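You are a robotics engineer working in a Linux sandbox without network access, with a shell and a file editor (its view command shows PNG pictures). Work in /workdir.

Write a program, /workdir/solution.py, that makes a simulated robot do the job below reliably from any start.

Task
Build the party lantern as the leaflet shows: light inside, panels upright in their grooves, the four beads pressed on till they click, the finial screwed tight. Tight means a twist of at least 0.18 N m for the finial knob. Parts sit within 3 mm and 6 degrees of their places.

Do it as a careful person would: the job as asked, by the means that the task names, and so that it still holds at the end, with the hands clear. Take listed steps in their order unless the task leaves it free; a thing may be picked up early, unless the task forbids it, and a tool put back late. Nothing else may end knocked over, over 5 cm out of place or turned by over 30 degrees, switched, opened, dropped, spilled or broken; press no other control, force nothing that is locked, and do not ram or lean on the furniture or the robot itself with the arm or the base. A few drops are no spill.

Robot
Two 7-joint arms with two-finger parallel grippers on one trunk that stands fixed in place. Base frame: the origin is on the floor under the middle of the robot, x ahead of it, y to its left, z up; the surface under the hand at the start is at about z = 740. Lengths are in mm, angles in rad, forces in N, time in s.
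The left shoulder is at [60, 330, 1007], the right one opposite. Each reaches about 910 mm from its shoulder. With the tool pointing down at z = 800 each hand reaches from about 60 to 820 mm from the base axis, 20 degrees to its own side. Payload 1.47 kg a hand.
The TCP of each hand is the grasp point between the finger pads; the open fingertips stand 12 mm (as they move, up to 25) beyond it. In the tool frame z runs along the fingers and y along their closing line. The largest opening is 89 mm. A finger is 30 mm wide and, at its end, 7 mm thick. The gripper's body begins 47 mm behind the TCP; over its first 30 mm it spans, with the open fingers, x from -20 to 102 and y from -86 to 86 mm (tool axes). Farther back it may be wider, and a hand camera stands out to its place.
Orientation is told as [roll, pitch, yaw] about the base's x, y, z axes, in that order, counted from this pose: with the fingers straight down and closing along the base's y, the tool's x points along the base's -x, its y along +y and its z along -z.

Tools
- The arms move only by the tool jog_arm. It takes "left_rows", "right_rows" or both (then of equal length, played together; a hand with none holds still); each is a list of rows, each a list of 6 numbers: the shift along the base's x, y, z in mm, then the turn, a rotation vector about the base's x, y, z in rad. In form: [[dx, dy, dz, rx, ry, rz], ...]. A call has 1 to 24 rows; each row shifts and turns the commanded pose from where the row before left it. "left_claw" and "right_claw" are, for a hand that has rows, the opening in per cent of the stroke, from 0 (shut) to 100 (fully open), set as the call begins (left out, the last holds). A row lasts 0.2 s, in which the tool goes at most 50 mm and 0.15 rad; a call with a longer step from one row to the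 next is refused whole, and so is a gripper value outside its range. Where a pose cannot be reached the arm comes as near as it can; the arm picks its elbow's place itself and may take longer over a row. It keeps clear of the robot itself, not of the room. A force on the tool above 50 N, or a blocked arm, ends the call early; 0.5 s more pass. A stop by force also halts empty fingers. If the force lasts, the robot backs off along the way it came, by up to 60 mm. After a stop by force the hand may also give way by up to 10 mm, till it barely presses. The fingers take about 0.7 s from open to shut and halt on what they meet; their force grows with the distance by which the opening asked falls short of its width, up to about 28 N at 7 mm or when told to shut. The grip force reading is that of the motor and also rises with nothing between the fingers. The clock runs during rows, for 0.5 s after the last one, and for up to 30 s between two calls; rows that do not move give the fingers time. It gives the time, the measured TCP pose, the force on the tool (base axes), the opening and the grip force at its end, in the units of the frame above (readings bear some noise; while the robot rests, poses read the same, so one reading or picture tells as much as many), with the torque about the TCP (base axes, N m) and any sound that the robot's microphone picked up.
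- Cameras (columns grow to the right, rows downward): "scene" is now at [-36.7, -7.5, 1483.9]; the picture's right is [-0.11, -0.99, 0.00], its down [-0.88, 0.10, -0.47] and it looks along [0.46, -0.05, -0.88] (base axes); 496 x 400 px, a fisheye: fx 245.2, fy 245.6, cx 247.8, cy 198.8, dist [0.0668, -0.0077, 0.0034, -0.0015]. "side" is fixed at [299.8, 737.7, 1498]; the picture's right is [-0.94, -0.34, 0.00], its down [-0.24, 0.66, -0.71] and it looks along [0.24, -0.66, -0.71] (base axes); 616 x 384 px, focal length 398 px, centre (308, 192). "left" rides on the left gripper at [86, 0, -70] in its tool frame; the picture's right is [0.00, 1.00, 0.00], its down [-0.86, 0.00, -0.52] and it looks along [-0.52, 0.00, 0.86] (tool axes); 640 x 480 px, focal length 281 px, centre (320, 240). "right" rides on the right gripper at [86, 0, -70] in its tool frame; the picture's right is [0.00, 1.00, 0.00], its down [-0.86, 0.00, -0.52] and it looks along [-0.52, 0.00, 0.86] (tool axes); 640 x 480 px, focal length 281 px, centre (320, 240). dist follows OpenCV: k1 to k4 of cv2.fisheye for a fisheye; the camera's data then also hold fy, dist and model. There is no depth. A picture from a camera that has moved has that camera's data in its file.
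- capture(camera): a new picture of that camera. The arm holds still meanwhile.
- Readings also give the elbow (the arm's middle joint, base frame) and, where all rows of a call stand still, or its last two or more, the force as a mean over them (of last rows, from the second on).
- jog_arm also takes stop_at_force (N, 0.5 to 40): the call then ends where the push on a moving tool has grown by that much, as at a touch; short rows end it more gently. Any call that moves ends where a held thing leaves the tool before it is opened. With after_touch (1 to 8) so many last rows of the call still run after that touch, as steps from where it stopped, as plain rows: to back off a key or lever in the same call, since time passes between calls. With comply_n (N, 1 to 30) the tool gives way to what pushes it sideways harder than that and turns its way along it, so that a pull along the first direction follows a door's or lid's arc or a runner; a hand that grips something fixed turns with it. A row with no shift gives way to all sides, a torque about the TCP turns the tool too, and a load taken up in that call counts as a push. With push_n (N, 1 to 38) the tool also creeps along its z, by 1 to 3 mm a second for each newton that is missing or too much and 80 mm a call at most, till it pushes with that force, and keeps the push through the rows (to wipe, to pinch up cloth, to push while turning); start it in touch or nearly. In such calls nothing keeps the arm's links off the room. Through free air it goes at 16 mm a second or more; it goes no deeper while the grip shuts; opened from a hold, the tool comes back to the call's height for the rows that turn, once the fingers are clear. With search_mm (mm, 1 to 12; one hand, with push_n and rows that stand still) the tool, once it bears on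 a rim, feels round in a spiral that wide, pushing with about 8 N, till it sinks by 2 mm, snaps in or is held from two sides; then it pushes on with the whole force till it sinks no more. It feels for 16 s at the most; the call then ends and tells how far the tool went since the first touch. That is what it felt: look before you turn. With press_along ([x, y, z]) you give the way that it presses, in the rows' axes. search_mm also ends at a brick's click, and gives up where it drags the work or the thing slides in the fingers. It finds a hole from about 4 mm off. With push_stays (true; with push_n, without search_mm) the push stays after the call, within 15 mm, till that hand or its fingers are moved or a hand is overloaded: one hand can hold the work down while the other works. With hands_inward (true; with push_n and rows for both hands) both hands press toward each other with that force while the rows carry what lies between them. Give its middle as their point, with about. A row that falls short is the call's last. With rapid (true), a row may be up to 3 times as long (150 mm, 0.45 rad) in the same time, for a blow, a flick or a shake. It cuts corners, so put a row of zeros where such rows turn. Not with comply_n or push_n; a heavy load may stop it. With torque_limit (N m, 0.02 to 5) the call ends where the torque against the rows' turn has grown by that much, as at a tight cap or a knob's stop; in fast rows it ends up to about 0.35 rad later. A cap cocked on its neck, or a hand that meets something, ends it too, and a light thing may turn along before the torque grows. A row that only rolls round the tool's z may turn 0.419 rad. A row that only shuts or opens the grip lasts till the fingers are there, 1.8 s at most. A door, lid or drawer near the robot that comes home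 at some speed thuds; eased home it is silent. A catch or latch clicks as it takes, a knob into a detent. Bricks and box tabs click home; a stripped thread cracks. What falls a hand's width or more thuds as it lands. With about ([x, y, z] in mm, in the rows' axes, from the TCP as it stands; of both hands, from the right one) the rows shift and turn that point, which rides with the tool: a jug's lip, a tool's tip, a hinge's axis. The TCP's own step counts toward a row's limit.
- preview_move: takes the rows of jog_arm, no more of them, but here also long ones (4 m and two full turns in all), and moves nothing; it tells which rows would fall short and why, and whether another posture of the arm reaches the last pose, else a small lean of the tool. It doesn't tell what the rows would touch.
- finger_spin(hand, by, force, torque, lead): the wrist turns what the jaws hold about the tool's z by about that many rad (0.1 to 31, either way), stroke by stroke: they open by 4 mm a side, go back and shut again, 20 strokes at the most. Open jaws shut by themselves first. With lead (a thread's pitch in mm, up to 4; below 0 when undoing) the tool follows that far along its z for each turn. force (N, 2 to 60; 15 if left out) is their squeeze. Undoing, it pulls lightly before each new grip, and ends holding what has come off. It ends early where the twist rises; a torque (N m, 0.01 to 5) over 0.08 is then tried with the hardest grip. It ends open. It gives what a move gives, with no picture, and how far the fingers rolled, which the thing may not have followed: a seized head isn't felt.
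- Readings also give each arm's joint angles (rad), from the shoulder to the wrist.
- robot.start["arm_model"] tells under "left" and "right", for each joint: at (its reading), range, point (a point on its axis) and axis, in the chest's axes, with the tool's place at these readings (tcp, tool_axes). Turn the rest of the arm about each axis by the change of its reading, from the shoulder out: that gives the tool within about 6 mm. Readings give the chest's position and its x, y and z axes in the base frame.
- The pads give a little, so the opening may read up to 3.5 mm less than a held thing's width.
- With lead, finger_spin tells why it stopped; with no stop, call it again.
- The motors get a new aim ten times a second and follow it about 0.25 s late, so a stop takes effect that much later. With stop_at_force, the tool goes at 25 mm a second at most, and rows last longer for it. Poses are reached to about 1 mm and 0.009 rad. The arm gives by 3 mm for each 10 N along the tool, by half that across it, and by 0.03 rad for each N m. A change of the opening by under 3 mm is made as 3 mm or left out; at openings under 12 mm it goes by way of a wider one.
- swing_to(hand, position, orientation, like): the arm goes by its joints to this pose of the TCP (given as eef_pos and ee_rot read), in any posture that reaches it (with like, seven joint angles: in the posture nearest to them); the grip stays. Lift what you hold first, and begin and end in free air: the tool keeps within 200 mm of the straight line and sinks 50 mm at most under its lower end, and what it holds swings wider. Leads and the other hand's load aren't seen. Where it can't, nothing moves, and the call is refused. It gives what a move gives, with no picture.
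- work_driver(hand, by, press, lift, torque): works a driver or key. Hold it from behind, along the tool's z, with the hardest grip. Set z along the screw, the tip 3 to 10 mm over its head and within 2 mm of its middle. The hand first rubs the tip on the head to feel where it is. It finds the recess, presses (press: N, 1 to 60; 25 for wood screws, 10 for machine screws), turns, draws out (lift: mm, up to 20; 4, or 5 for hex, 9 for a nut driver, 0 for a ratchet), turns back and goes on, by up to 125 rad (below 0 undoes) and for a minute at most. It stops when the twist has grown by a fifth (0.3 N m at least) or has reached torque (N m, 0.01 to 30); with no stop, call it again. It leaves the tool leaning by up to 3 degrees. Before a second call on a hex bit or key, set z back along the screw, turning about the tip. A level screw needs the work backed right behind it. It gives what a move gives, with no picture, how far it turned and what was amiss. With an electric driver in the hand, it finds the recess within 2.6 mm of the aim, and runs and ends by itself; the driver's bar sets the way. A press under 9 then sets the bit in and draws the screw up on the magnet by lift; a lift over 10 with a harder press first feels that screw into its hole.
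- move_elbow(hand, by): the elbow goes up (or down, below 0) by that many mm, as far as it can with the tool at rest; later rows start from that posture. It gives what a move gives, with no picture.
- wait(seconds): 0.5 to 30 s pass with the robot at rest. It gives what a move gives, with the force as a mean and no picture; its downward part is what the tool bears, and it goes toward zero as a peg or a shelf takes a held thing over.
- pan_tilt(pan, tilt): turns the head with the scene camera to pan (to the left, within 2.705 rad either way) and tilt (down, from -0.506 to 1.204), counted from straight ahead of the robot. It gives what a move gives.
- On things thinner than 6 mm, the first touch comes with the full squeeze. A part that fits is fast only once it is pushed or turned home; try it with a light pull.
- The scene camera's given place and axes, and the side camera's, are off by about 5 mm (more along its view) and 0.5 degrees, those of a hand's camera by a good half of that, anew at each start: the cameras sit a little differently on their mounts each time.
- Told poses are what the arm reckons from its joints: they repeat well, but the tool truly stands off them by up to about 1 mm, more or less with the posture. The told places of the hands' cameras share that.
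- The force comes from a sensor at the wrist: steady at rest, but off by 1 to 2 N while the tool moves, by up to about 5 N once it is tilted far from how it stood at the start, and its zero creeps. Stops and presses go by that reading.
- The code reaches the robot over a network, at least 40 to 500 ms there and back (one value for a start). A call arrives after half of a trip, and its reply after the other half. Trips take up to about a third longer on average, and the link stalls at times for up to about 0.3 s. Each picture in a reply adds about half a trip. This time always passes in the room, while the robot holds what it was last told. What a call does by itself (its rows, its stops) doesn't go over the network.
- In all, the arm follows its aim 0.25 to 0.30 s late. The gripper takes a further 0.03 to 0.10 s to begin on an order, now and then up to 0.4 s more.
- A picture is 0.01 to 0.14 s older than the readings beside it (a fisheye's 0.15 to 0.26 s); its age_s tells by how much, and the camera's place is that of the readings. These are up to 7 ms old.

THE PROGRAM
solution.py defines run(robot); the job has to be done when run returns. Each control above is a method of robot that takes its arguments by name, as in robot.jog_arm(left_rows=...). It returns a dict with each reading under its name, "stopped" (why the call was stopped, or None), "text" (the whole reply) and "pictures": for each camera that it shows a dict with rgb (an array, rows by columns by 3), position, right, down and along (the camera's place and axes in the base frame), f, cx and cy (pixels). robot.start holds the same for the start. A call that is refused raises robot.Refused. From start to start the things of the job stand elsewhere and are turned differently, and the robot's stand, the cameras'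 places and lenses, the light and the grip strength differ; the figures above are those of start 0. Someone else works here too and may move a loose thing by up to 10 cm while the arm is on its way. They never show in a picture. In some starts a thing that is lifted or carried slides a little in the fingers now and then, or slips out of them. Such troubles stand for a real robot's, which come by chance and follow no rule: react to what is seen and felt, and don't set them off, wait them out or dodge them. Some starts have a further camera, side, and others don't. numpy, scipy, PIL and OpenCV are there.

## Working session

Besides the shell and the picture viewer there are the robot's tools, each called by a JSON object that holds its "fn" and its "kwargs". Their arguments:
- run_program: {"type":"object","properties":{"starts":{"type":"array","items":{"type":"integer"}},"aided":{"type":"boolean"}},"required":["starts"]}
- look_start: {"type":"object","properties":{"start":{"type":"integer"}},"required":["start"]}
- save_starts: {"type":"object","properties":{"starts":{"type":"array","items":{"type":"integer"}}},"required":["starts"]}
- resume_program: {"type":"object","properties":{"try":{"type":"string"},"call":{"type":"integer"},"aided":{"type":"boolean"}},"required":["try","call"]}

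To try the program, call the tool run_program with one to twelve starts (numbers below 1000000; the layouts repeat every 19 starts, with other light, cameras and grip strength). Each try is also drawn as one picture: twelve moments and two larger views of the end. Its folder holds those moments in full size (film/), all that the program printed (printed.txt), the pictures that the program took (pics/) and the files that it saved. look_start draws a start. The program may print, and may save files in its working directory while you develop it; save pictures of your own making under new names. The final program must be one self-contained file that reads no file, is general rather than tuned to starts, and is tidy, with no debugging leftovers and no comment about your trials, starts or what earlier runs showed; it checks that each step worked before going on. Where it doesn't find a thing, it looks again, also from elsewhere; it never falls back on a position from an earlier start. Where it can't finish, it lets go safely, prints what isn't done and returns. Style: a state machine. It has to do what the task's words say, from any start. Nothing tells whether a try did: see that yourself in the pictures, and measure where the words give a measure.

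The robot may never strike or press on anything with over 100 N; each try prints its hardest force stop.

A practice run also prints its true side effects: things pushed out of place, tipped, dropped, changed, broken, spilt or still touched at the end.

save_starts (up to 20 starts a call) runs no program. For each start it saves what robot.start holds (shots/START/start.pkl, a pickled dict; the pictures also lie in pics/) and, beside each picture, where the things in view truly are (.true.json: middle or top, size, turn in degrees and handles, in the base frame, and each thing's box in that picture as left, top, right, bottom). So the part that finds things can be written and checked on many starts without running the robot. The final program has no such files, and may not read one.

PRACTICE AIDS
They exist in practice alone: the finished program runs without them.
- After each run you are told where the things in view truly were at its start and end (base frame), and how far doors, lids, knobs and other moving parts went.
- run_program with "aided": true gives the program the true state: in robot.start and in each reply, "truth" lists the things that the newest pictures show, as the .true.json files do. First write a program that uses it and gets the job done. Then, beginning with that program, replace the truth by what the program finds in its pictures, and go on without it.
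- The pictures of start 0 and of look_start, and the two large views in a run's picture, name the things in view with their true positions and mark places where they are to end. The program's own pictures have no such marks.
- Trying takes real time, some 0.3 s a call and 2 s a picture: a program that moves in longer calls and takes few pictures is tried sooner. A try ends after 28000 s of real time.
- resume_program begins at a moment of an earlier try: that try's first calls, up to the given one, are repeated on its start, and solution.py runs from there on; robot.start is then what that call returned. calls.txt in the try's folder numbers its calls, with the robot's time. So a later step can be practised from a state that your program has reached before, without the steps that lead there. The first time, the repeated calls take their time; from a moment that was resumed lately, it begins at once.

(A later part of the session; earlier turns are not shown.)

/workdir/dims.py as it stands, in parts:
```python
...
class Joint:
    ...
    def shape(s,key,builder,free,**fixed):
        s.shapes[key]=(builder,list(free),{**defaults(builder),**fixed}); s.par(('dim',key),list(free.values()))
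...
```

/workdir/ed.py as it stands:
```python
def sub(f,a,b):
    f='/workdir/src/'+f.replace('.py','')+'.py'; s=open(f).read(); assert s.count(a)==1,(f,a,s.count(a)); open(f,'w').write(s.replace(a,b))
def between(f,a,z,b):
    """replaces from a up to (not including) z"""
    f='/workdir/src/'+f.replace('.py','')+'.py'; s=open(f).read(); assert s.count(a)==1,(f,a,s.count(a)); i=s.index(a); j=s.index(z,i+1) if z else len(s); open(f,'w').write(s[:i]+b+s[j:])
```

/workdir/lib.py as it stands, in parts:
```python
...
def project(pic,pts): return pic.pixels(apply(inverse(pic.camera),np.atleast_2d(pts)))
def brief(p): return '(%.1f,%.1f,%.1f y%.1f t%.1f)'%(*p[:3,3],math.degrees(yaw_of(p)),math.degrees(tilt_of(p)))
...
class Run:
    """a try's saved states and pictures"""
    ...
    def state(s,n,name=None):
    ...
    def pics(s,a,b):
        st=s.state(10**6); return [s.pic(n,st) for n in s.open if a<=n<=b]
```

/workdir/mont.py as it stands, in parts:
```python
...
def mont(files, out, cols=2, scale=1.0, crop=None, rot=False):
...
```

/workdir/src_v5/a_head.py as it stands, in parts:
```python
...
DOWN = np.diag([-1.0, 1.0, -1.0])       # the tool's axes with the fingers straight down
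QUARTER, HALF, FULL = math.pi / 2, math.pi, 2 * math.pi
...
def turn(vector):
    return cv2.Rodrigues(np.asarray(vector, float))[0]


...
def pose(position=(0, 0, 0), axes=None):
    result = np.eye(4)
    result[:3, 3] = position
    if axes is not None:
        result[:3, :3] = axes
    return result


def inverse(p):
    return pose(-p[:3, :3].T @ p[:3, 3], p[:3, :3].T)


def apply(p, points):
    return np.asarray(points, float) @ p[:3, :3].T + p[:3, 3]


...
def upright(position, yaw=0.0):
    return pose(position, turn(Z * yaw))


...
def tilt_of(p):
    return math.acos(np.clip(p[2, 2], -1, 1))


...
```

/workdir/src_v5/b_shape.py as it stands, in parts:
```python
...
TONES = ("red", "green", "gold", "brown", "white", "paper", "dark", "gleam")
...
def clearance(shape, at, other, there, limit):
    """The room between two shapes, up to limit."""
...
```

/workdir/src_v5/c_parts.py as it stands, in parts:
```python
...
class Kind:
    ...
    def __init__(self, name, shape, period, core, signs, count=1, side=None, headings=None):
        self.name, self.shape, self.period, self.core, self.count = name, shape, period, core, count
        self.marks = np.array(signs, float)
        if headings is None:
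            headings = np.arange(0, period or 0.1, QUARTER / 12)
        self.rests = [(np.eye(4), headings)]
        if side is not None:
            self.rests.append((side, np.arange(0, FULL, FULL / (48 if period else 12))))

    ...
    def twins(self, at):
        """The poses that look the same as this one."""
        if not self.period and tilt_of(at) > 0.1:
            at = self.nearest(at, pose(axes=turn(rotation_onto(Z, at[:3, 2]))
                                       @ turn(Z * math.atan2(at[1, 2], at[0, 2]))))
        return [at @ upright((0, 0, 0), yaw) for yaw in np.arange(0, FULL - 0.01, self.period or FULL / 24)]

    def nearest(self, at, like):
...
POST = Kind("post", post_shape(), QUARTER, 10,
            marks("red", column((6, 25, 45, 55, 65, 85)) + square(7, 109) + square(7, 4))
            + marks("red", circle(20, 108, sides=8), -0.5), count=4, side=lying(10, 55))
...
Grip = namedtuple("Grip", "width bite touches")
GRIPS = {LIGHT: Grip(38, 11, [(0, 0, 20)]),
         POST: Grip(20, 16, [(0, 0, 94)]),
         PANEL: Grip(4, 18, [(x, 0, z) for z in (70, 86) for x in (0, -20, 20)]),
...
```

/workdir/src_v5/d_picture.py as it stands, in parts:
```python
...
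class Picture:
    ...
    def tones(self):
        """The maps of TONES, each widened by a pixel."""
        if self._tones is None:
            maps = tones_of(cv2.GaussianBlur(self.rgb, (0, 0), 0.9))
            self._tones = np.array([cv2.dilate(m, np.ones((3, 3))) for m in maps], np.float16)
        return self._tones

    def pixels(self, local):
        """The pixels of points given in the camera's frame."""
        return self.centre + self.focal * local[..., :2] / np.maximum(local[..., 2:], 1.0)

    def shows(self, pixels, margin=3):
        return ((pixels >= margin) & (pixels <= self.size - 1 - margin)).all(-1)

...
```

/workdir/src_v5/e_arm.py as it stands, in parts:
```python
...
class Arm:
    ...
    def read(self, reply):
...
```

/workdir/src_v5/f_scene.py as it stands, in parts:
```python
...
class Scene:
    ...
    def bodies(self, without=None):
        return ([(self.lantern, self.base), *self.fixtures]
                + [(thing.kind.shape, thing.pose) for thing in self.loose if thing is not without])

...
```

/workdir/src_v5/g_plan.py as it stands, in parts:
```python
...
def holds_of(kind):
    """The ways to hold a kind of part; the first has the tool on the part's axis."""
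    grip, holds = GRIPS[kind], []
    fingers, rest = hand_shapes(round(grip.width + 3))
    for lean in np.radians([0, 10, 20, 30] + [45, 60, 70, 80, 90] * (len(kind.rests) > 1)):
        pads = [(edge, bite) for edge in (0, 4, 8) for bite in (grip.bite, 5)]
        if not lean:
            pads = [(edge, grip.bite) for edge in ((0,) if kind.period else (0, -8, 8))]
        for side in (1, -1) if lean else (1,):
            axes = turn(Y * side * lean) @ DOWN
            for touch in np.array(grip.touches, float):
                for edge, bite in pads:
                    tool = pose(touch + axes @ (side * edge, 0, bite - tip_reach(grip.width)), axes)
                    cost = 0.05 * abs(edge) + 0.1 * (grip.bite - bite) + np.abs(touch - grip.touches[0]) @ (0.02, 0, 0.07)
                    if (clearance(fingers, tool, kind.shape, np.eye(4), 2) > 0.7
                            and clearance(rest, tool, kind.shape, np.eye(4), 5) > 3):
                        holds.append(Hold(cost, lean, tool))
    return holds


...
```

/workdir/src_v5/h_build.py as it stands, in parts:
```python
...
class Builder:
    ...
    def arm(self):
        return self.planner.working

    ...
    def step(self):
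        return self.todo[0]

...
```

```bash
cd /workdir; python3 lg.py 018_start9 188 228 -w 200 | grep -v preview | cut -c1-200 | head -100
```

```text
# 018_start9
188 L[0 0 -94.7 0 0 0]x6 saf=6 -> t354.6 [492.4 56.2 863.5] [-0.002 0.003 -3.1] F[-2.3 1.3 5.7] T[0.02 -0.05 0.03] o3.5
 lowered 0.63 [-2.3 1.3 5.7]
== release call 188 clock 355 real 1718 cpu 66 panel 11 tries 1
189 L[0 0 0 0 0 0]x1 c20.22 -> t356.2 [492.3 56.3 863.3] [-0.002 0.003 -3.1] F[-0.2 0.5 0.6] T[-0.07 -0.03 -0.01] o17.9
190 L[0 0 55.0 0 0 0]x2 -> t357.3 [491.0 57.2 915.1] [-0.002 0.003 -3.1] F[0 0.2 0.4] T[-0.02 0.01 -0.01] o17.9
== check call 190 clock 357 real 1729 cpu 67 panel 11 tries 1
 TRUTH blossom panel [493.0, 57.0, 819.0] y0.0 t0.0
 lantern (491.3,2.2,747.0 y-0.0 t0.1) 0.81 1183
 checked (0.0,-0.0,-0.3 y-0.0 t0.2) 0.97 143
== tick_off call 191 clock 357 real 1731 cpu 67 panel 11 tries 1
== choose call 191 clock 357 real 1731 cpu 67 panel 10 tries 0
 plan panel left 1.51 lean 0.00 1.12 (420.1,287.6,841.5 y-89.9 t0.0) (436.2,2.1,859.5 y90.0 t0.1) ok
== approach call 193 clock 357 real 1734 cpu 67 panel 10 tries 0
194 L[-70.8 230.8 -18.4 0 -0 1.6]x18 c20.22 -> t363.2 [421.8 288.1 897.5] [-0.003 0.002 -1.6] F[0.2 0.4 0.6] T[-0.04 0.03 0] o17.9
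 track panel (417.9,287.7,748.9 y89.4 t0.0) 0.74 139 moved 2.19
== grasp call 195 clock 363 real 1742 cpu 67 panel 10 tries 1
196 L[-2.2 0.087 -0 0 0 -0.013]x1 -> t364.6 [419.4 288.5 897.4] [-0.003 0.002 -1.6] F[0 0.2 0.7] T[-0.01 0.01 -0.01] o17.9
197 L[0 0 -53.8 0 0 0]x5 saf=6 -> t367.8 [419.3 288.6 843.6] [-0.003 0.002 -1.6] F[0.3 0.3 0.6] T[-0.03 0.05 0] o17.9
 track panel (417.9,287.4,748.7 y89.6 t0.0) 0.72 190 moved 0.28
199 L[0 0 0 0 0 0]x1 c0.00 -> t369.4 [420.2 288.8 844.1] [0.004 0 -1.6] F[2.3 0.4 0.7] T[-0.05 -0.14 0.1] o3.5
200 L[0 0 28.0 0 0 0]x2 saf=20 -> t371.4 [419.2 288.0 871.2] [-0.002 0.002 -1.6] F[0.5 0.3 0.2] T[-0.02 0.01 0.01] o3.5
201 L[0 0 25.8 -0 -0 0]x1 -> t372.6 [419.7 288.0 897.5] [-0.002 0.002 -1.6] F[0.1 0.1 0.2] T[-0.01 0.01 -0.01] o3.5
 TRUTH blossom panel [420.0, 285.0, 831.0] y-90.0 t1.0
 held (-2.0,0.8,95.3 y0.1 t0.5) 0.46 0.23 192
== carry call 202 clock 373 real 1779 cpu 67 panel 10 tries 1
203 L[15.3 -229.7 115.3 -0 -0 -2.5]x24 -> t378.8 [435.2 57.8 1012.8] [0.002 0.004 2.2] F[0.4 0.4 0.4] T[-0.02 -0.03 -0.01] o3.5
204 L[3.8 -57.4 0 -0 -0 -0.594]x6 -> t380.8 [439.2 0.6 1012.3] [-0.005 0.003 1.6] F[0.1 0.5 0.3] T[-0.05 0.01 0] o3.5
205 L[0 0 -16.0 0 0 -0]x1 saf=6 -> t382.2 [439.5 0.6 996.1] [-0.005 0.003 1.6] F[0 0.2 0.2] T[-0.02 0.01 0] o3.5
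== line_up call 205 clock 382 real 1814 cpu 68 panel 10 tries 1
 TRUTH blossom panel [446.0, 4.0, 924.0] y90.0 t7.0
 held (-2.0,0.2,94.3 y-0.2 t0.3) 0.26 0.08 229
 slid (-2.8,0.4,123.1 y-0.1 t0.2) 0.52 0.53 157
 lantern (491.9,1.8,747.7 y0.0 t0.3) 0.72 859
 error [-2.6 -2.1 30.1 2.4 6.3 -2.0]
207 L[-1.8 -2.1 30.1 0 0.006 0]x1 -> t384.3 [437.6 -1.8 1025.9] [0.005 0 1.6] F[0 0.9 0.2] T[-0.12 -0.01 -0.01] o3.5
208 L[0.708 1.1 0 0 0 0]x1 -> t385.4 [438.1 -0.5 1026.4] [0.004 0.002 1.6] F[0 0.1 0.2] T[0 0 0] o3.5
 settled [0.09 0.028 -0.233 2.0 -4.0 -0.619]
 TRUTH blossom panel [443.0, 2.0, 954.0] y90.0 t6.0
 held (-3.1,0.1,123.3 y-0.1 t0.0) 0.55 0.50 154
 lantern (491.9,2.0,747.7 y0.0 t0.2) 0.75 799
 error [-0.231 -1.4 -0.153 0.328 -2.2 -2.4]
210 L[0 -1.4 0 0 0 0]x1 -> t387.5 [437.7 -1.8 1026.3] [0.004 0.002 1.6] F[0 0.1 0.1] T[0 -0.01 0] o3.5
211 L[0 1.0 0 0 0 0]x1 -> t388.5 [438.3 -0.5 1026.3] [0.004 0.002 1.6] F[0.1 0.2 0.1] T[-0.02 0.01 0] o3.5
 settled [-0.208 -0.281 0.1 2.0 -4.0 -0.735]
== enter call 211 clock 388 real 1839 cpu 69 panel 10 tries 1
212 L[0 0 -24.0 0 0 0]x24 saf=3 -> t394.1 [438.3 -1.1 1002.2] [0.004 0.002 1.6] F[0 0.2 0.3] T[-0.02 0.01 -0.01] o3.5
213 L[0 0 -24.0 0 0 0]x24 saf=3 -> t399.6 [438.3 -0.7 978.5] [0.004 0.002 1.6] F[0.6 0.1 0.6] T[-0.02 -0.01 0.01] o3.5
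214 L[0 0 -16.0 0 0 0]x16 saf=3 -> t403.6 [438.7 -0.5 962.4] [0.004 0.002 1.6] F[0.4 0.2 0.7] T[-0.05 -0.04 0.01] o3.5
 crept [0 0] 70.00 [0.4 0.2 0.7] [-0.05 -0.04 0.01]
== seat call 214 clock 404 real 1928 cpu 69 panel 10 tries 1
215 L[0 0 -72.5 0 0 0]x5 saf=6 -> t405.4 [438.4 -0.7 933.6] [0.004 0.002 1.6] F[0.2 0.2 0.5] T[-0.01 0.02 0] o0.0 STOP stopped in row 1 (left hand): the held thing left the tool; the comman
 lowered 41.20 [0.2 0.2 0.5]
 TROUBLE the panel has left the fingers
== recover call 215 clock 405 real 1944 cpu 69 panel 10 tries 2
216 L[0 0 0 0 0 0]x1 c20.22 -> t406.5 [438.4 -0.8 933.3] [0.004 0.002 1.6] F[0 0.1 0.6] T[-0.01 0 0] o17.9
217 L[0 0 55.0 0 0 0]x2 -> t407.7 [438.0 -0.2 988.8] [0.004 0.002 1.6] F[0 0.3 0.2] T[-0.03 0 -0.01] o17.9
== check call 217 clock 408 real 1951 cpu 69 panel 10 tries 2
 TRUTH battery light [493.0, 1.0, 792.0] y39.0 t0.0 | lantern post [436.0, 56.0, 816.0] y-90.0 t0.0 | lantern post [437.0, -53.0, 816.0] y-88.0 t0.0 | blossom panel [463.0, 1.0, 843.0] y90.0 t30.0
 lantern (491.8,1.7,748.0 y0.2 t0.3) 0.67 907
 checked (0.1,-0.9,3.6 y0.4 t1.2) 0.84 122
219 L[-15.8 2.0 -28.3 0.005 -0.002 1.6]x15 c100.00 -> t412.1 [422.7 1.6 960.7] [-0.004 -0.002 -3.1] F[0.4 -0.1 0.7] T[0.03 0.06 -0.01] o88.9
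 lantern (491.4,2.0,747.8 y0.1 t0.1) 0.56 744
 checked (0.2,-0.1,12.0 y0.3 t0.6) 0.70 124
== choose call 220 clock 412 real 1962 cpu 70 panel 10 tries 3
 plan panel left 0.52 lean 0.00 0.00 (435.5,2.3,856.2 y90.4 t0.6) (436.2,1.8,844.2 y90.1 t0.1) ok
== approach call 222 clock 412 real 1965 cpu 70 panel 10 tries 3
223 L[13.6 0.784 -32.4 0.006 -0.013 -1.6]x15 c20.22 -> t417.2 [435.9 3.1 927.8] [-0.011 0.005 1.6] F[0.3 0 0.5] T[0.01 0.04 0] o18.3
 track panel (438.2,0.7,779.7 y90.3 t0.6) 0.95 161 moved 2.29
== grasp call 224 clock 417 real 1973 cpu 70 panel 10 tries 4
225 L[1.9 -1.3 0 0 0 -0.003]x1 -> t418.6 [437.6 2.0 927.7] [-0.011 0.005 1.6] F[0.1 0.1 0.5] T[-0.01 0 -0.01] o18.3
226 L[0 0 -70.2 0 0 0]x5 saf=6 -> t421.3 [439.4 2.1 892.1] [-0.016 0.005 1.6] F[2.5 0.3 0.8] T[-0.11 -0.02 -0.04] o18.7 STOP stopped in row 2 (left hand): the force on the tool changed by as much
 TROUBLE the fingers met something beside the panel
== recover call 226 clock 421 real 1988 cpu 70 panel 10 tries 5
227 L[0 0 70.0 0 0 0]x2 -> t422.5 [436.6 2.6 961.5] [-0.014 0.005 1.6] F[0 0.4 0.7] T[-0.04 0.02 -0.01] o18.3
228 L[2.8 0 0 0 0 0]x1 -> t423.5 [440.3 2.0 961.8] [-0.014 0.005 1.6] F[0.1 0 0.5] T[0.01 0.01 0] o18.3
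== check call 228 clock 424 real 1997 cpu 70 panel 10 tries 5
```

```bash
cd /workdir; cat > t21.py <<'E'
import glob,re,sys
import numpy as np
for f in sorted(glob.glob('runs/01[2-9]*/log.txt')):
    L=open(f).read().split('\n'); st=None; first=None; out=[]; op=None; last=None
    for i,l in enumerate(L):
        if l.startswith('=='):
            st=l.split(); kind=' '.join(st[10:-3])
            if st[1]=='grasp': first=None; last=None
        m=re.match(r'\s+(held|slid) \(([-\d.]+),([-\d.]+),([-\d.]+) y([-\d.]+) t([-\d.]+)\) ([\d.]+) ([\d.]+)',l)
        if m:
            z=float(m[4])
            if first is None: first=z
            if m[1]=='slid' and abs(z-first)>2 and (last is None or abs(z-last)>2):
                out.append('%s/%s %.0f->%+.0f(%s,%s)'%(kind,st[1],first,z-first,m[7],m[8])); last=z
    if out: print(f.split('/')[1],'; '.join(out))
E
python3 t21.py
```

```text
014_start21 post/grasp 104->+2(0.94,0.93); panel/line_up 94->-2(0.69,0.74); panel/line_up 95->-2(0.85,0.77)
014_start22 post/line_up 104->+3(0.95,0.94)
014_start28 panel/line_up 94->+3(0.79,0.62); panel/line_up 94->-5(0.65,0.74); panel/grasp 94->-5(0.54,0.64); finial/set_down 19->+2(0.79,0.82)
014_start29 panel/line_up 88->+5(0.89,0.68)
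014_start30 post/grasp 105->+19(0.88,0.84); top frame/line_up 25->+7(0.86,0.73)
014_start31 panel/grasp 95->+20(0.75,0.66); panel/line_up 93->+5(0.85,0.69)
014_start32 panel/line_up 93->+2(0.85,0.58)
014_start34 panel/line_up 95->+4(0.84,0.67); panel/line_up 93->+6(0.79,0.75)
017_start24 panel/line_up 77->+11(0.94,0.56); panel/line_up 77->+13(0.79,0.52); panel/line_up 77->+36(0.78,0.66); panel/grasp 79->+9(0.86,0.52); finial/grasp 21->+3(0.57,0.42)
017_start26 top frame/line_up 24->+6(0.78,0.70)
017_start36 panel/line_up 93->+6(0.93,0.54); panel/line_up 78->+3(0.74,0.79); small roof/line_up 40->+5(0.68,0.48)
017_start37 panel/line_up 93->+7(0.93,0.73)
017_start39 panel/grasp 79->+4(0.87,0.71)
017_start48 top frame/line_up 26->+8(0.86,0.80)
017_start49 panel/line_up 78->+4(0.78,0.59)
017_start51 panel/grasp 78->+4(0.85,0.66)
017_start53 panel/line_up 78->+5(0.71,0.80)
018_start11 panel/line_up 76->+3(0.66,0.65)
018_start14 panel/line_up 73->+11(0.75,0.45); panel/line_up 73->+15(0.85,0.63)
018_start6 post/line_up 104->+15(0.78,0.72)
018_start9 post/line_up 101->+5(0.92,0.86); panel/line_up 95->+28(0.52,0.53)
```

```bash
cd /workdir; for r in 011_start10 011_start11 014_start31 014_start30 014_start32 017_start48; do n=$(grep -n "left the tool" runs/$r/log.txt | head -1 | cut -d: -f1); echo $r; head -$n runs/$r/log.txt | tail -14 | grep -v "^==\|preview\|TRUTH" | sed 's/ j7 .*//' | cut -c1-170 | tail -7; done; echo; grep -h "plan panel.*ok" runs/01[4-8]*/log.txt | awk '{print $6,$7}' | sort | uniq -c
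```

```text
011_start10
     track panel (566.1,286.7,748.8 y90.2 t0.1) 0.59 274 moved 0.10
226 jog_arm left_rows=[0 0 0 0 0 0]x1 left_claw=0.00 -> t492.6 [568.0 286.5 842.2] [0.005 -0.007 -1.6] F[3.1 -0.5 0] T[0.07 -0.43 -0.16] o3.6
227 jog_arm left_rows=[0 0 28.0 0 0 0]x2 stop_at_force=20 -> t494.4 [565.7 286.3 869.0] [-0.007 -0.007 -1.6] F[-0.2 -0.5 -0.7] T[0.09 -0.02 0.02] o3.6
228 jog_arm left_rows=[0.477 0 25.8 -0 0 -0]x1 -> t495.4 [566.6 286.2 895.6] [-0.007 -0.007 -1.6] F[-0.3 -0.4 -0.5] T[0.06 -0.05 0.01] o3.6
229 capture camera=left
     held (-1.2,0.1,92.4 y-0.3 t0.1) 0.69 0.47 182
230 jog_arm left_rows=[12.5 -186.4 119.7 0 0 -2.5]x24 -> t499.9 [572.4 205.3 1014.9] [-0.007 -0.01 -2.7] F[-0.3 -0.5 -0.2] T[0.08 -0.04 0.02] o0.0
011_start11
63 jog_arm left_rows=[0.95 0.712 -10.0 -0 -0 0.137]x1 -> t136.9 [539.9 153.4 893.9] [0 0.005 -3.0] F[0.1 0 0.3] T[0.01 0.02 -0.02] o34.0
64 jog_arm left_rows=[0 0 -41.8 0 0 0]x4 stop_at_force=6 -> t139.7 [540.0 153.1 851.4] [0 0.005 -3.0] F[-0.1 0.1 0.3] T[0 0 -0.01] o34.0
65 capture camera=left
     track post (540.2,152.8,748.9 y14.8 t0.0) 0.70 237 moved 1.46
66 jog_arm left_rows=[0 0 0 0 0 0]x1 left_claw=0.00 -> t141.3 [540.0 153.6 851.7] [-0.003 0.005 -3.0] F[-0.5 1.5 0.8] T[0.12 0.04 -0.01] o20.0
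67 jog_arm left_rows=[0 0 28.0 0 0 0]x2 stop_at_force=20 -> t143.2 [540.0 152.7 879.9] [0.002 0.002 -3.0] F[-0.1 0.1 0.6] T[-0.04 0.01 -0.02] o19.6
68 jog_arm left_rows=[0 0 23.8 0 -0 -0]x1 -> t144.3 [539.2 152.7 903.1] [0.002 0.002 -3.0] F[-0.1 0.1 0] T[-0.02 0.01 -0.01] o0.0
014_start31
     track large roof (423.2,-157.8,748.9 y0.2 t0.0) 0.83 241 moved 0.35
379 jog_arm left_rows=[0 0 0 0 0 0]x1 left_claw=0.00 -> t648.9 [423.7 -157.0 832.5] [-0.009 0 3.1] F[0.4 -0.5 0.2] T[0.06 0.04 -0.01] o36.1
380 jog_arm left_rows=[0 0 28.0 0 0 0]x2 stop_at_force=20 -> t650.7 [423.9 -157.1 860.9] [-0.007 0.002 3.1] F[0.6 -0.3 -1.5] T[0.05 0.08 -0.01] o36.1
381 jog_arm left_rows=[0 0 41.8 -0 0 0]x1 -> t652.4 [423.6 -156.3 900.2] [-0.009 0 3.1] F[0.5 -0.1 -1.8] T[0.01 0.05 0] o36.1
382 capture camera=left
     held (-0.2,0.5,83.8 y-0.1 t0.4) 0.83 0.69 231
383 jog_arm left_rows=[94.0 288.1 111.5 0 -0 0.237]x13 -> t654.8 [448.2 -83.0 1012.6] [-0.011 0.002 -3.1] F[0.5 -0.2 0] T[0.03 0.06 0] o0.0
014_start30
304 jog_arm right_rows=[0 0 0 0 0 0]x1 right_claw=0.00 -> t542.6 [264.4 85.0 766.8] [-0.002 0.002 -0.07] F[-0.6 0.8 0.7] T[-0.14 -0.07 0] o17.3
305 jog_arm right_rows=[0 0 28.0 0 0 0]x2 stop_at_force=20 -> t544.4 [264.2 84.8 795.3] [-0.002 0.002 -0.07] F[-0.6 0.3 0.6] T[-0.04 -0.08 0] o17.3
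306 jog_arm right_rows=[0 0 17.0 0 0 0]x1 -> t545.2 [264.6 84.8 811.5] [-0.002 0.002 -0.07] F[-0.7 0.8 0.7] T[-0.13 -0.09 0] o17.3
307 capture camera=right
     held (-18.9,0.1,17.8 y-0.0 t90.0) 0.71 0.74 43
308 jog_arm right_rows=[46.1 -49.2 22.0 1.1 -0.93 -2.2]x24 -> t550.9 [310.5 36.7 834.3] [0.564 0.785 -2.4] F[-1.1 0.5 0.1] T[-0.05 -0.08 -0.05] o17.3
309 jog_arm right_rows=[8.4 -9.0 0 0.418 -0.169 -0.259]x5 -> t552.4 [318.7 28.1 834.0] [-0.005 1.1 3.1] F[-1.6 0.5 -0.2] T[-0.03 -0.11 -0.06] o0.0
014_start32
     track bead (360.9,212.1,748.8 y-6.3 t0.0) 0.90 64 moved 0.19
264 jog_arm left_rows=[0 0 0 0 0 0]x1 left_claw=0.00 -> t486.6 [360.9 211.1 776.5] [-0.003 -0.014 -3.0] F[-0.3 -0.3 0.2] T[0.03 -0.05 -0.01] o17.9
265 jog_arm left_rows=[0 0 28.0 0 0 0]x2 stop_at_force=20 -> t488.4 [360.7 211.3 804.6] [-0.003 -0.014 -3.0] F[-0.4 0 -0.3] T[0 -0.05 -0.02] o17.9
266 jog_arm left_rows=[0 0 17.0 0 0 -0]x1 -> t489.4 [361.4 210.9 822.0] [-0.003 -0.014 -3.0] F[-0.3 -0.1 -0.3] T[0.01 -0.04 -0.02] o17.9
267 capture camera=left
     held (-0.1,-0.1,27.4 y0.0 t0.0) 0.85 0.78 55
268 jog_arm left_rows=[106.2 -126.6 134.0 0 -0 -0.065]x10 -> t492.4 [466.5 83.4 955.8] [-0.009 -0.012 -3.0] F[-0.5 0 -0.2] T[-0.02 -0.06 -0.02] o0.0
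017_start48
     track bead (438.8,-43.1,748.8 y179.3 t90.0) 0.73 67 moved 0.63
345 jog_arm right_rows=[0 0 0 0 0 0]x1 right_claw=0.00 -> t679.1 [421.5 -42.9 766.7] [0 0.004 -0.019] F[-0.4 0 0.4] T[0 -0.06 0.01] o17.6
346 jog_arm right_rows=[0 0 28.0 0 0 0]x2 stop_at_force=20 -> t681.0 [421.3 -43.2 795.5] [0 0.002 -0.019] F[-0.5 0.2 -0.1] T[-0.04 -0.07 0.02] o17.6
347 jog_arm right_rows=[0 0 17.0 -0 0 -0]x1 -> t682.1 [422.1 -43.5 811.3] [0 0.004 -0.019] F[-0.4 0.1 -0.1] T[-0.02 -0.06 0.01] o17.6
348 capture camera=right
     held (-18.1,0.1,18.1 y-0.0 t90.0) 0.74 0.68 45
349 jog_arm right_rows=[275.2 -113.9 161.5 1.5 0.316 -1.7]x24 -> t688.2 [682.8 -150.7 972.7] [0.159 1.0 -1.9] F[-0.5 0.2 0.3] T[-0.12 -0.01 -0.09] o0.0

     67 0.00 0.00
      1 0.00 0.50
     51 0.00 1.12
      1 0.00 1.52
      3 10.00 0.00
      2 20.00 0.20
      5 20.00 0.40
      1 20.00 0.70
      1 20.00 1.32
```

```bash
cd /workdir; cat t_plan.py | head -40; for s in 2 6 12 7; do python3 lg.py 018_start$s -g 'TROUBLE|inspected|FORCED|LOST' -w 150 | head -9; done
```

```text
from lib import *
import sys
class Fake:
    class Refused(Exception): pass
    def __init__(s,k): s.start=pickle.load(open(f'shots/{k}/start.pkl','rb'))
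    def preview_move(s,**k): return {'text':'ok'}
def tp(t,kind):
    R=turn(Z*math.radians(t['yaw']))
    if t['tilt']>45: R=R@turn(Y*QUARTER)
    return pose(t['centre'],R)@pose(-kind.shape.middle)
for s in map(int,sys.argv[1:]):
    T=truth(s); r=Fake(s); arms=[Arm(r,'left'),Arm(r,'right')]; sc=Scene(); pl=Planner(sc,arms)
    b=T['lantern base'][0]; sc.base=upright((*b['centre'][:2],MAT),math.radians(b['yaw']))
    p=min(T['lantern post'],key=lambda t:t['centre'][0]); sc.mat=upright((*p['centre'][:2],MAT),math.radians(p['yaw']+90))
    sc.fixtures+=[(HOLDERS[k],sc.mat@a) for k,a in STORED]; sc.loose+=[Thing(k,sc.mat@a,True) for k,a in STORED]
    sc.fixtures.append((LEAFLET.shape,raised(sc.mat@upright((310,-150,0)),-9)))
    for n,k in (('battery light',LIGHT),('top frame',FRAME),('large roof',LARGE_ROOF),('small roof',SMALL_ROOF),('corner bead',BEAD)):
        for t in T[n]: sc.loose.append(Thing(k,sc.at_rest(k,tp(t,k)),True))
    rng=np.random.default_rng(s)
    sc.loose.append(Thing(BEAD,sc.mat@upright((-30,-100,0)),True))
    sc.loose.append(Thing(FINIAL,sc.at_rest(FINIAL,sc.mat@upright((rng.uniform(-60,100),-560,0),rng.uniform(0,7))@FINIAL.rests[1][0]),True))
    out=[]
    for st in STEPS:
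        for _ in range(3):
            t0=time.time(); th=min([t for t in sc.loose if t.kind is st.kind],key=lambda t:t.pose[0,3])
            plan=pl.to_lantern(th,st.place) or pl.to_its_foot(th) or pl.to_a_better_place(th)
            if not plan: out.append(f'{st.kind.name}:NONE'); break
            a=plan.arm; H=plan.hold.tool; t1=time.time()
            o=[x for x in arms if x is not a][0]; o.tool=o.aim=o.posed(np.array([300,500*o.sign,1080]),o.sign*1.0); o.twist=o.sign*1.
            def go(g,load=()):
                w=pl.route(a,g,30,load); a.aim=a.tool=g; a.twist=a.twist_of(g); return len(w)
            n1=go(raised(plan.pick.part,plan.pick.lift)@H); sc.loose.remove(th)
            n2=go(raised(plan.put.part,plan.put.lift)@H,[(st.kind.shape,inverse(H))])
            L=lambda e:round(math.degrees(np.linalg.norm(lean_of(e.part@H))))
            out.append('%s %s%s %d/%d%s'%(st.kind.name[:2],a.side[0],'' if not plan.hold.lean else '(%d,%d)'%(L(plan.pick),L(plan.put)),n1,n2,' t%.0f+%.0f'%(t1-t0,time.time()-t1) if time.time()-t0>1.5 else ''))
            if plan.seats: break
            th.pose=sc.at_rest(th.kind,plan.put.part); sc.loose.append(th); out[-1]+='*'
        sc.add_to_lantern(st)
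    print(s,'|'.join(out),flush=True)
# 018_start2
28  inspected light (358.7,-332.1,748.5 y14.2 t26.6) 0.82 0.60 headroom 0.03
40  FORCED DROP light 0.56 (386.3,-212.9,920.0 y-145.0 t18.4)
42  TROUBLE forced drop
90  LOST the light was not found
123  FORCED DROP post 0.36 (416.0,190.7,918.4 y166.7 t0.3)
125  TROUBLE forced drop
171  inspected post (403.5,175.1,759.0 y70.8 t90.0) 0.73 0.72 headroom 0.00
171  TROUBLE there is no way to take the post
# 018_start6
28  inspected light (414.8,-310.5,749.0 y-3.8 t0.0) 0.92 0.87 headroom 0.00
61  FORCED DROP post 0.86 (628.6,144.1,918.6 y-108.9 t0.3)
63  TROUBLE forced drop
137  inspected post (615.2,185.1,759.0 y179.7 t90.0) 0.82 0.78 headroom 0.00
137  TROUBLE there is no way to take the post
143  inspected post (615.1,185.3,759.0 y179.8 t90.0) 0.83 0.83 headroom 0.00
143  TROUBLE there is no way to take the post
149  inspected post (615.0,185.0,759.0 y179.7 t90.0) 0.78 0.79 headroom 0.00
# 018_start12
32  inspected light (331.9,-210.7,746.6 y7.6 t20.8) 0.81 0.77 headroom -0.04
89  FORCED DROP post 0.82 (456.4,200.4,919.5 y-171.0 t0.2)
91  TROUBLE forced drop
144  inspected post (448.8,217.5,759.0 y99.7 t90.0) 0.94 0.75 headroom 0.00
144  TROUBLE there is no way to take the post
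150  inspected post (430.3,326.1,759.0 y-80.3 t90.0) 0.92 0.81 headroom 0.00
150  TROUBLE there is no way to take the post
156  inspected post (430.3,326.0,759.0 y-80.3 t90.0) 0.94 0.80 headroom 0.00
# 018_start7
28  inspected light (244.1,-382.0,749.0 y-9.9 t0.0) 0.90 0.84 headroom 0.00
222  inspected top frame (498.6,-221.3,749.0 y-4.5 t0.0) 0.94 0.93 headroom 0.00
319  FORCED DROP bead 0.86 (353.0,-107.3,927.8 y174.5 t0.3)
321  TROUBLE forced drop
330  inspected bead (229.2,162.5,740.0 y-173.9 t0.0) 0.79 0.90 headroom 0.00
357  inspected bead (451.9,-297.7,749.0 y-1.1 t0.0) 0.93 0.92 headroom 0.00
382  inspected large roof (309.9,-264.5,749.0 y81.3 t0.0) 0.90 0.87 headroom 0.00
405  inspected small roof (549.7,-371.4,749.0 y76.9 t0.0) 0.98 0.93 headroom 0.00
```

```bash
cd /workdir; cat > e1.py <<'E'
from ed import *
sub('c_parts','''POST: Grip(20, 16, [(0, 0, 94)]),''','''POST: Grip(20, 16, [(0, 0, z) for z in (91, 73, 55)]),''')
sub('g_plan','''@ (0.02, 0, 0.07)''','''@ (0.02, 0, 0.25)''')
sub('c_parts','''        return [at @ upright((0, 0, 0), yaw) for yaw in np.arange(0, FULL - 0.01, self.period or FULL / 24)]
''','''        ends = [at, at @ self.flip] if self is POST and tilt_of(at) > 1 else [at]
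        return [end @ upright((0, 0, 0), yaw) for end in ends
                for yaw in np.arange(0, FULL - 0.01, self.period or FULL / 24)]
''')
sub('c_parts','''        self.rests = [(np.eye(4), headings)]
''','''        self.rests = [(np.eye(4), headings)]
        self.flip = pose(Z * shape.hulls[0][:, 2].max(), turn(X * HALF))     # turns its body end for end
''')
E
python3 e1.py; cat > t18.py <<'E'
from lib import *
class Fake:
    def preview_move(s,**k): return {'text':'ok'}
for name,n in (('018_start2',171),('018_start6',137),('018_start12',144)):
    r=Run(name); b=r.state(n,'choose'); pl=b.planner; pl.hand_over_to=lambda a:None
    for a in b.arms: a.robot=Fake()
    th=b.thing; t=time.time()
    print(name,brief(th.pose),'base',brief(b.scene.base))
    for f,args in ((pl.to_lantern,(b.step.place,)),(pl.to_its_foot,()),(pl.to_a_better_place,())):
        p=f(th,*args); print('  ',f.__name__,p and (p.arm.side,round(math.degrees(p.hold.lean)),p.hold.cost,brief(p.pick.part@p.hold.tool@pose(axes=DOWN))),round(time.time()-t,1)); t=time.time()
    print('   near:',[(round(clearance(POST.shape,th.pose,s,a,30),1)) for s,a in b.scene.bodies(th) if clearance(POST.shape,th.pose,s,a,30)<30])
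E
python3 t18.py; grep -ho "top frame \[[^]]*\] y[-0-9.]* t[0-9.]*" runs/01*/log.txt | awk '{print $NF}' | sed 's/t//' | awk '{printf "%d\n", $1/10}' | sort -n | uniq -c
```

```text
018_start2 (403.5,175.1,759.0 y70.8 t90.0) base (451.1,51.5,749.1 y-0.4 t0.1)
   to_lantern None 0.2
   to_its_foot None 1.0
   to_a_better_place ('left', 90, np.float64(1.1), '(409.8,193.1,779.0 y-109.2 t0.0)') 1.0
   near: [np.float64(-2.7), np.float64(3.9), np.float64(17.4), np.float64(8.1), np.float64(22.5)]
018_start6 (615.2,185.1,759.0 y179.7 t90.0) base (574.0,79.6,747.8 y-4.4 t0.1)
   to_lantern None 0.1
   to_its_foot None 1.1
   to_a_better_place ('left', 90, np.float64(5.6), '(578.2,185.3,779.0 y179.7 t0.0)') 1.0
   near: [np.float64(15.5), np.float64(25.4), np.float64(11.6), np.float64(12.3)]
018_start12 (448.8,217.5,759.0 y99.7 t90.0) base (516.5,132.4,749.5 y13.4 t0.1)
   to_lantern None 0.1
   to_its_foot None 1.1
   to_a_better_place ('left', 90, np.float64(6.0), '(435.1,297.4,779.0 y99.7 t0.0)') 1.0
   near: [np.float64(21.6), np.float64(17.8), np.float64(12.8), np.float64(9.4), np.float64(16.9), np.float64(11.3), np.float64(24.6)]
    206 0
```

```bash
cd /workdir; for s in 3 8 1 0; do python3 lg.py 018_start$s 30 140 -g 'TRUTH.*battery|found light|inspect|FORCED|LOST' -w 130 | sed 's/TRUTH.*battery/T battery/' | cut -c1-100| head -14; done
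```

```text
# 018_start3
30  inspected light (286.5,-373.2,746.6 y14.0 t19.5) 0.80 0.79 headroom 0.25
41  T battery light [286.0, -379.0, 834.0] y-83.0 t20.0
42  FORCED DROP light 0.18 (285.2,-371.5,919.9 y-178.7 t19.6)
48  T battery light [315.0, -426.0, 759.0] y176.0 t91.0
56  found light (316.5,-402.5,759.0 y-92.8 t90.0) 0.74
56 == inspect call 56 clock 123 real 622 cpu 65 light 17 tries 2
60  inspected light (316.8,-403.2,759.0 y-93.4 t90.0) 0.60 0.44 headroom 0.00
86  found light (317.2,-403.4,759.0 y-95.1 t90.0) 0.83
86 == inspect call 86 clock 163 real 735 cpu 72 light 17 tries 3
90  inspected light (316.8,-403.4,759.0 y-93.4 t90.0) 0.64 0.39 headroom 0.00
104  found light (123.0,-328.4,766.2 y142.2 t96.9) 0.69
104 == inspect call 104 clock 182 real 796 cpu 75 light 17 tries 4
108 == inspect call 108 clock 188 real 808 cpu 75 light 17 tries 5
# 018_start8
35  T battery light [418.0, -413.0, 764.0] y2.0 t74.0 | blossom panel [296.0, 274.0, 799.0] y-91.0 t
37 == inspect call 37 clock 102 real 597 cpu 65 light 17 tries 2
39  T battery light [418.0, -406.0, 769.0] y8.0 t26.0 | lantern post [296.0, 144.0, 804.0] y-91.0 t0
41  inspected light (416.9,-397.6,747.5 y-3.6 t22.6) 0.77 0.81 headroom 0.22
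52  T battery light [417.0, -407.0, 827.0] y9.0 t25.0
53  FORCED DROP light 0.66 (399.1,-183.6,919.3 y150.3 t9.8)
59  T battery light [368.0, -338.0, 768.0] y174.0 t91.0
59  found light (365.9,-344.1,768.0 y83.2 t90.0) 0.71
59 == inspect call 59 clock 136 real 734 cpu 68 light 17 tries 4
69  found light (366.3,-344.6,768.0 y84.6 t90.0) 0.71
69 == inspect call 69 clock 156 real 787 cpu 70 light 17 tries 5
79  found light (366.6,-344.4,768.0 y83.9 t90.0) 0.71
79 == inspect call 79 clock 176 real 838 cpu 73 light 17 tries 6
# 018_start1
35  T battery light [318.0, -344.0, 828.0] y-120.0 t0.0
36  FORCED DROP light 0.84 (411.1,-53.8,917.8 y171.7 t0.4)
41  T battery light [415.0, -51.0, 792.0] y-105.0 t0.0 | top frame [478.0, -167.0, 755.0] y-88.0 t0.
43 == inspect call 43 clock 109 real 655 cpu 76 light 17 tries 3
69  found light (79.8,-266.8,769.0 y-148.5 t70.0) 0.52
69 == inspect call 69 clock 158 real 797 cpu 83 light 17 tries 4
73 == inspect call 73 clock 165 real 811 cpu 83 light 17 tries 5
77 == inspect call 77 clock 169 real 823 cpu 83 light 17 tries 6
81 == inspect call 81 clock 174 real 833 cpu 83 light 17 tries 7
85 == inspect call 85 clock 178 real 844 cpu 83 light 17 tries 8
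89 == inspect call 89 clock 182 real 853 cpu 83 light 17 tries 9
93 == inspect call 93 clock 186 real 863 cpu 83 light 17 tries 10
97 == inspect call 97 clock 191 real 873 cpu 83 light 17 tries 11
# 018_start0
39  T battery light [373.0, -258.0, 834.0] y119.0 t23.0
40  FORCED DROP light 0.95 (544.2,141.6,917.5 y-88.5 t0.4)
45  T battery light [708.0, 226.0, 764.0] y174.0 t0.0
47 == inspect call 47 clock 116 real 598 cpu 59 light 17 tries 3
99  LOST the light was not found
113  FORCED DROP post 0.19 (586.7,298.9,839.3 y-178.5 t0.3)
```

```bash
cd /workdir; cat > t18.py <<'E'
from lib import *
ims=[]
for name,pt,lo,hi in (('018_start3',(315,-426,759),48,66),('018_start8',(368,-338,768),56,66),('018_start1',(415,-51,792),40,52),('018_start0',(708,226,764),44,99)):
    r=Run(name); k=0
    for p in r.pics(lo,hi):
        u=project(p,pt)[0]; loc=apply(inverse(p.camera),pt)
        if loc[2]<30 or not p.shows(u,10): continue
        h=int(55*p.focal/loc[2]); c=[max(0,int(u[0])-h),max(0,int(u[1])-h),int(u[0])+h,int(u[1])+h]
        im=p.rgb[c[1]:c[3],c[0]:c[2]]; w=p.tones[TONES.index('white')][c[1]:c[3],c[0]:c[2]].astype('f4')
        s=160/(2*h); a=cv2.resize(im.astype('u1'),None,fx=s,fy=s,interpolation=cv2.INTER_CUBIC); w=cv2.resize((w*255).astype('u1'),a.shape[1::-1])
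        a=np.vstack([a,np.dstack([w]*3)]).copy(); cv2.putText(a,'%s/%d'%(name[9:],p.n),(2,12),0,.45,(255,255,0),1); ims.append(a); k+=1
        if k>=6: break
mont(ims,'v/a.png',10)
E
python3 t18.py
```

```text
(no output)
```

View /workdir/v/a.png

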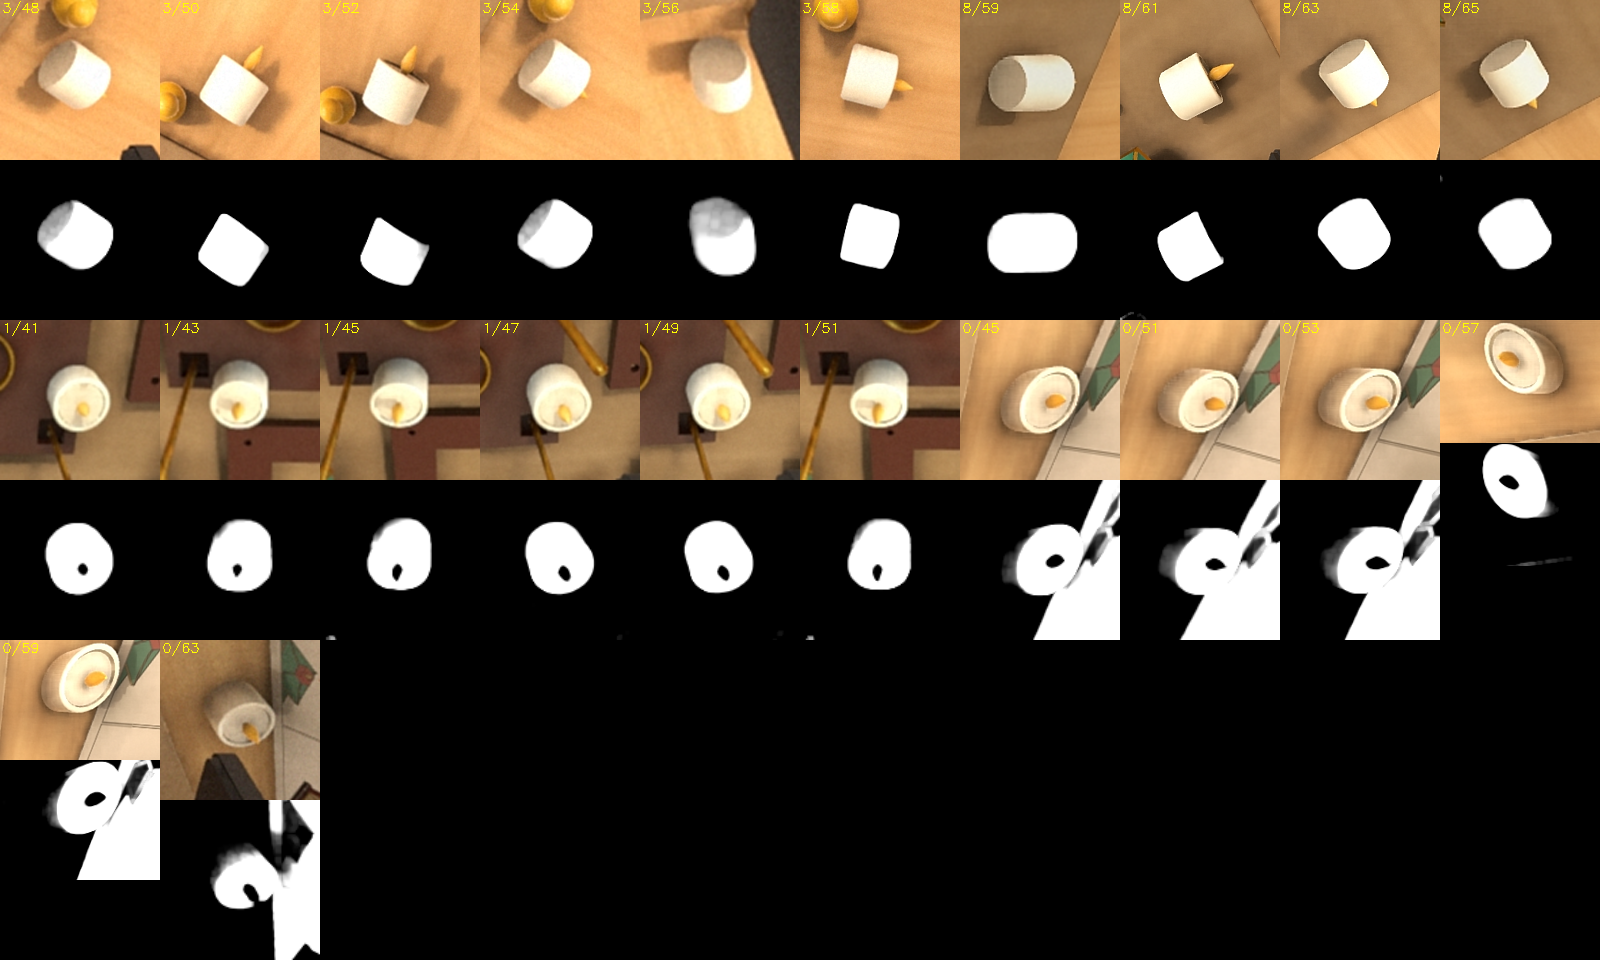

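```bash
cd /workdir; cat > t18.py <<'E'
from lib import *
import glob
ims=[]
for d in sorted(glob.glob('runs/017_start*'))[:12]:
    r=Run(d[5:]); b=r.state(60); sc=b.scene
    if sc.mat is None: continue
    # top view in the mat's frame from the first ten pictures
    xs,ys=np.meshgrid(np.arange(-300,600,3.),np.arange(-900,600,3.),indexing='ij'); P=apply(sc.mat,np.c_[xs.ravel(),ys.ravel(),np.full(xs.size,-9.)])
    acc=np.zeros((xs.size,3)); best=np.full(xs.size,1e9)
    for p in r.pics(0,30)[:10]:
        loc=apply(inverse(p.camera),P); u=p.pixels(loc); ok=p.shows(u)&(loc[:,2]>30)&(u[:,1]<290)
        dd=np.linalg.norm(loc,axis=1); ok&=dd<best; best[ok]=dd[ok]; ui=u[ok].round().astype(int); acc[ok]=p.rgb[ui[:,1],ui[:,0]]
    im=acc.reshape(*xs.shape,3).astype('u1')[::-1,::-1].copy()
    for x in (-70,-130): cv2.line(im,(0,int((600-x)/3)),(40,int((600-x)/3)),(0,255,255),1); cv2.line(im,(230,int((600-x)/3)),(270,int((600-x)/3)),(0,255,255),1)
    cv2.putText(im,d[14:]+' '+brief(sc.mat),(2,12),0,.45,(255,255,0),1); ims.append(im)
mont(ims,'v/a.png',3)
E
python3 t18.py
```

```text
(no output)
```

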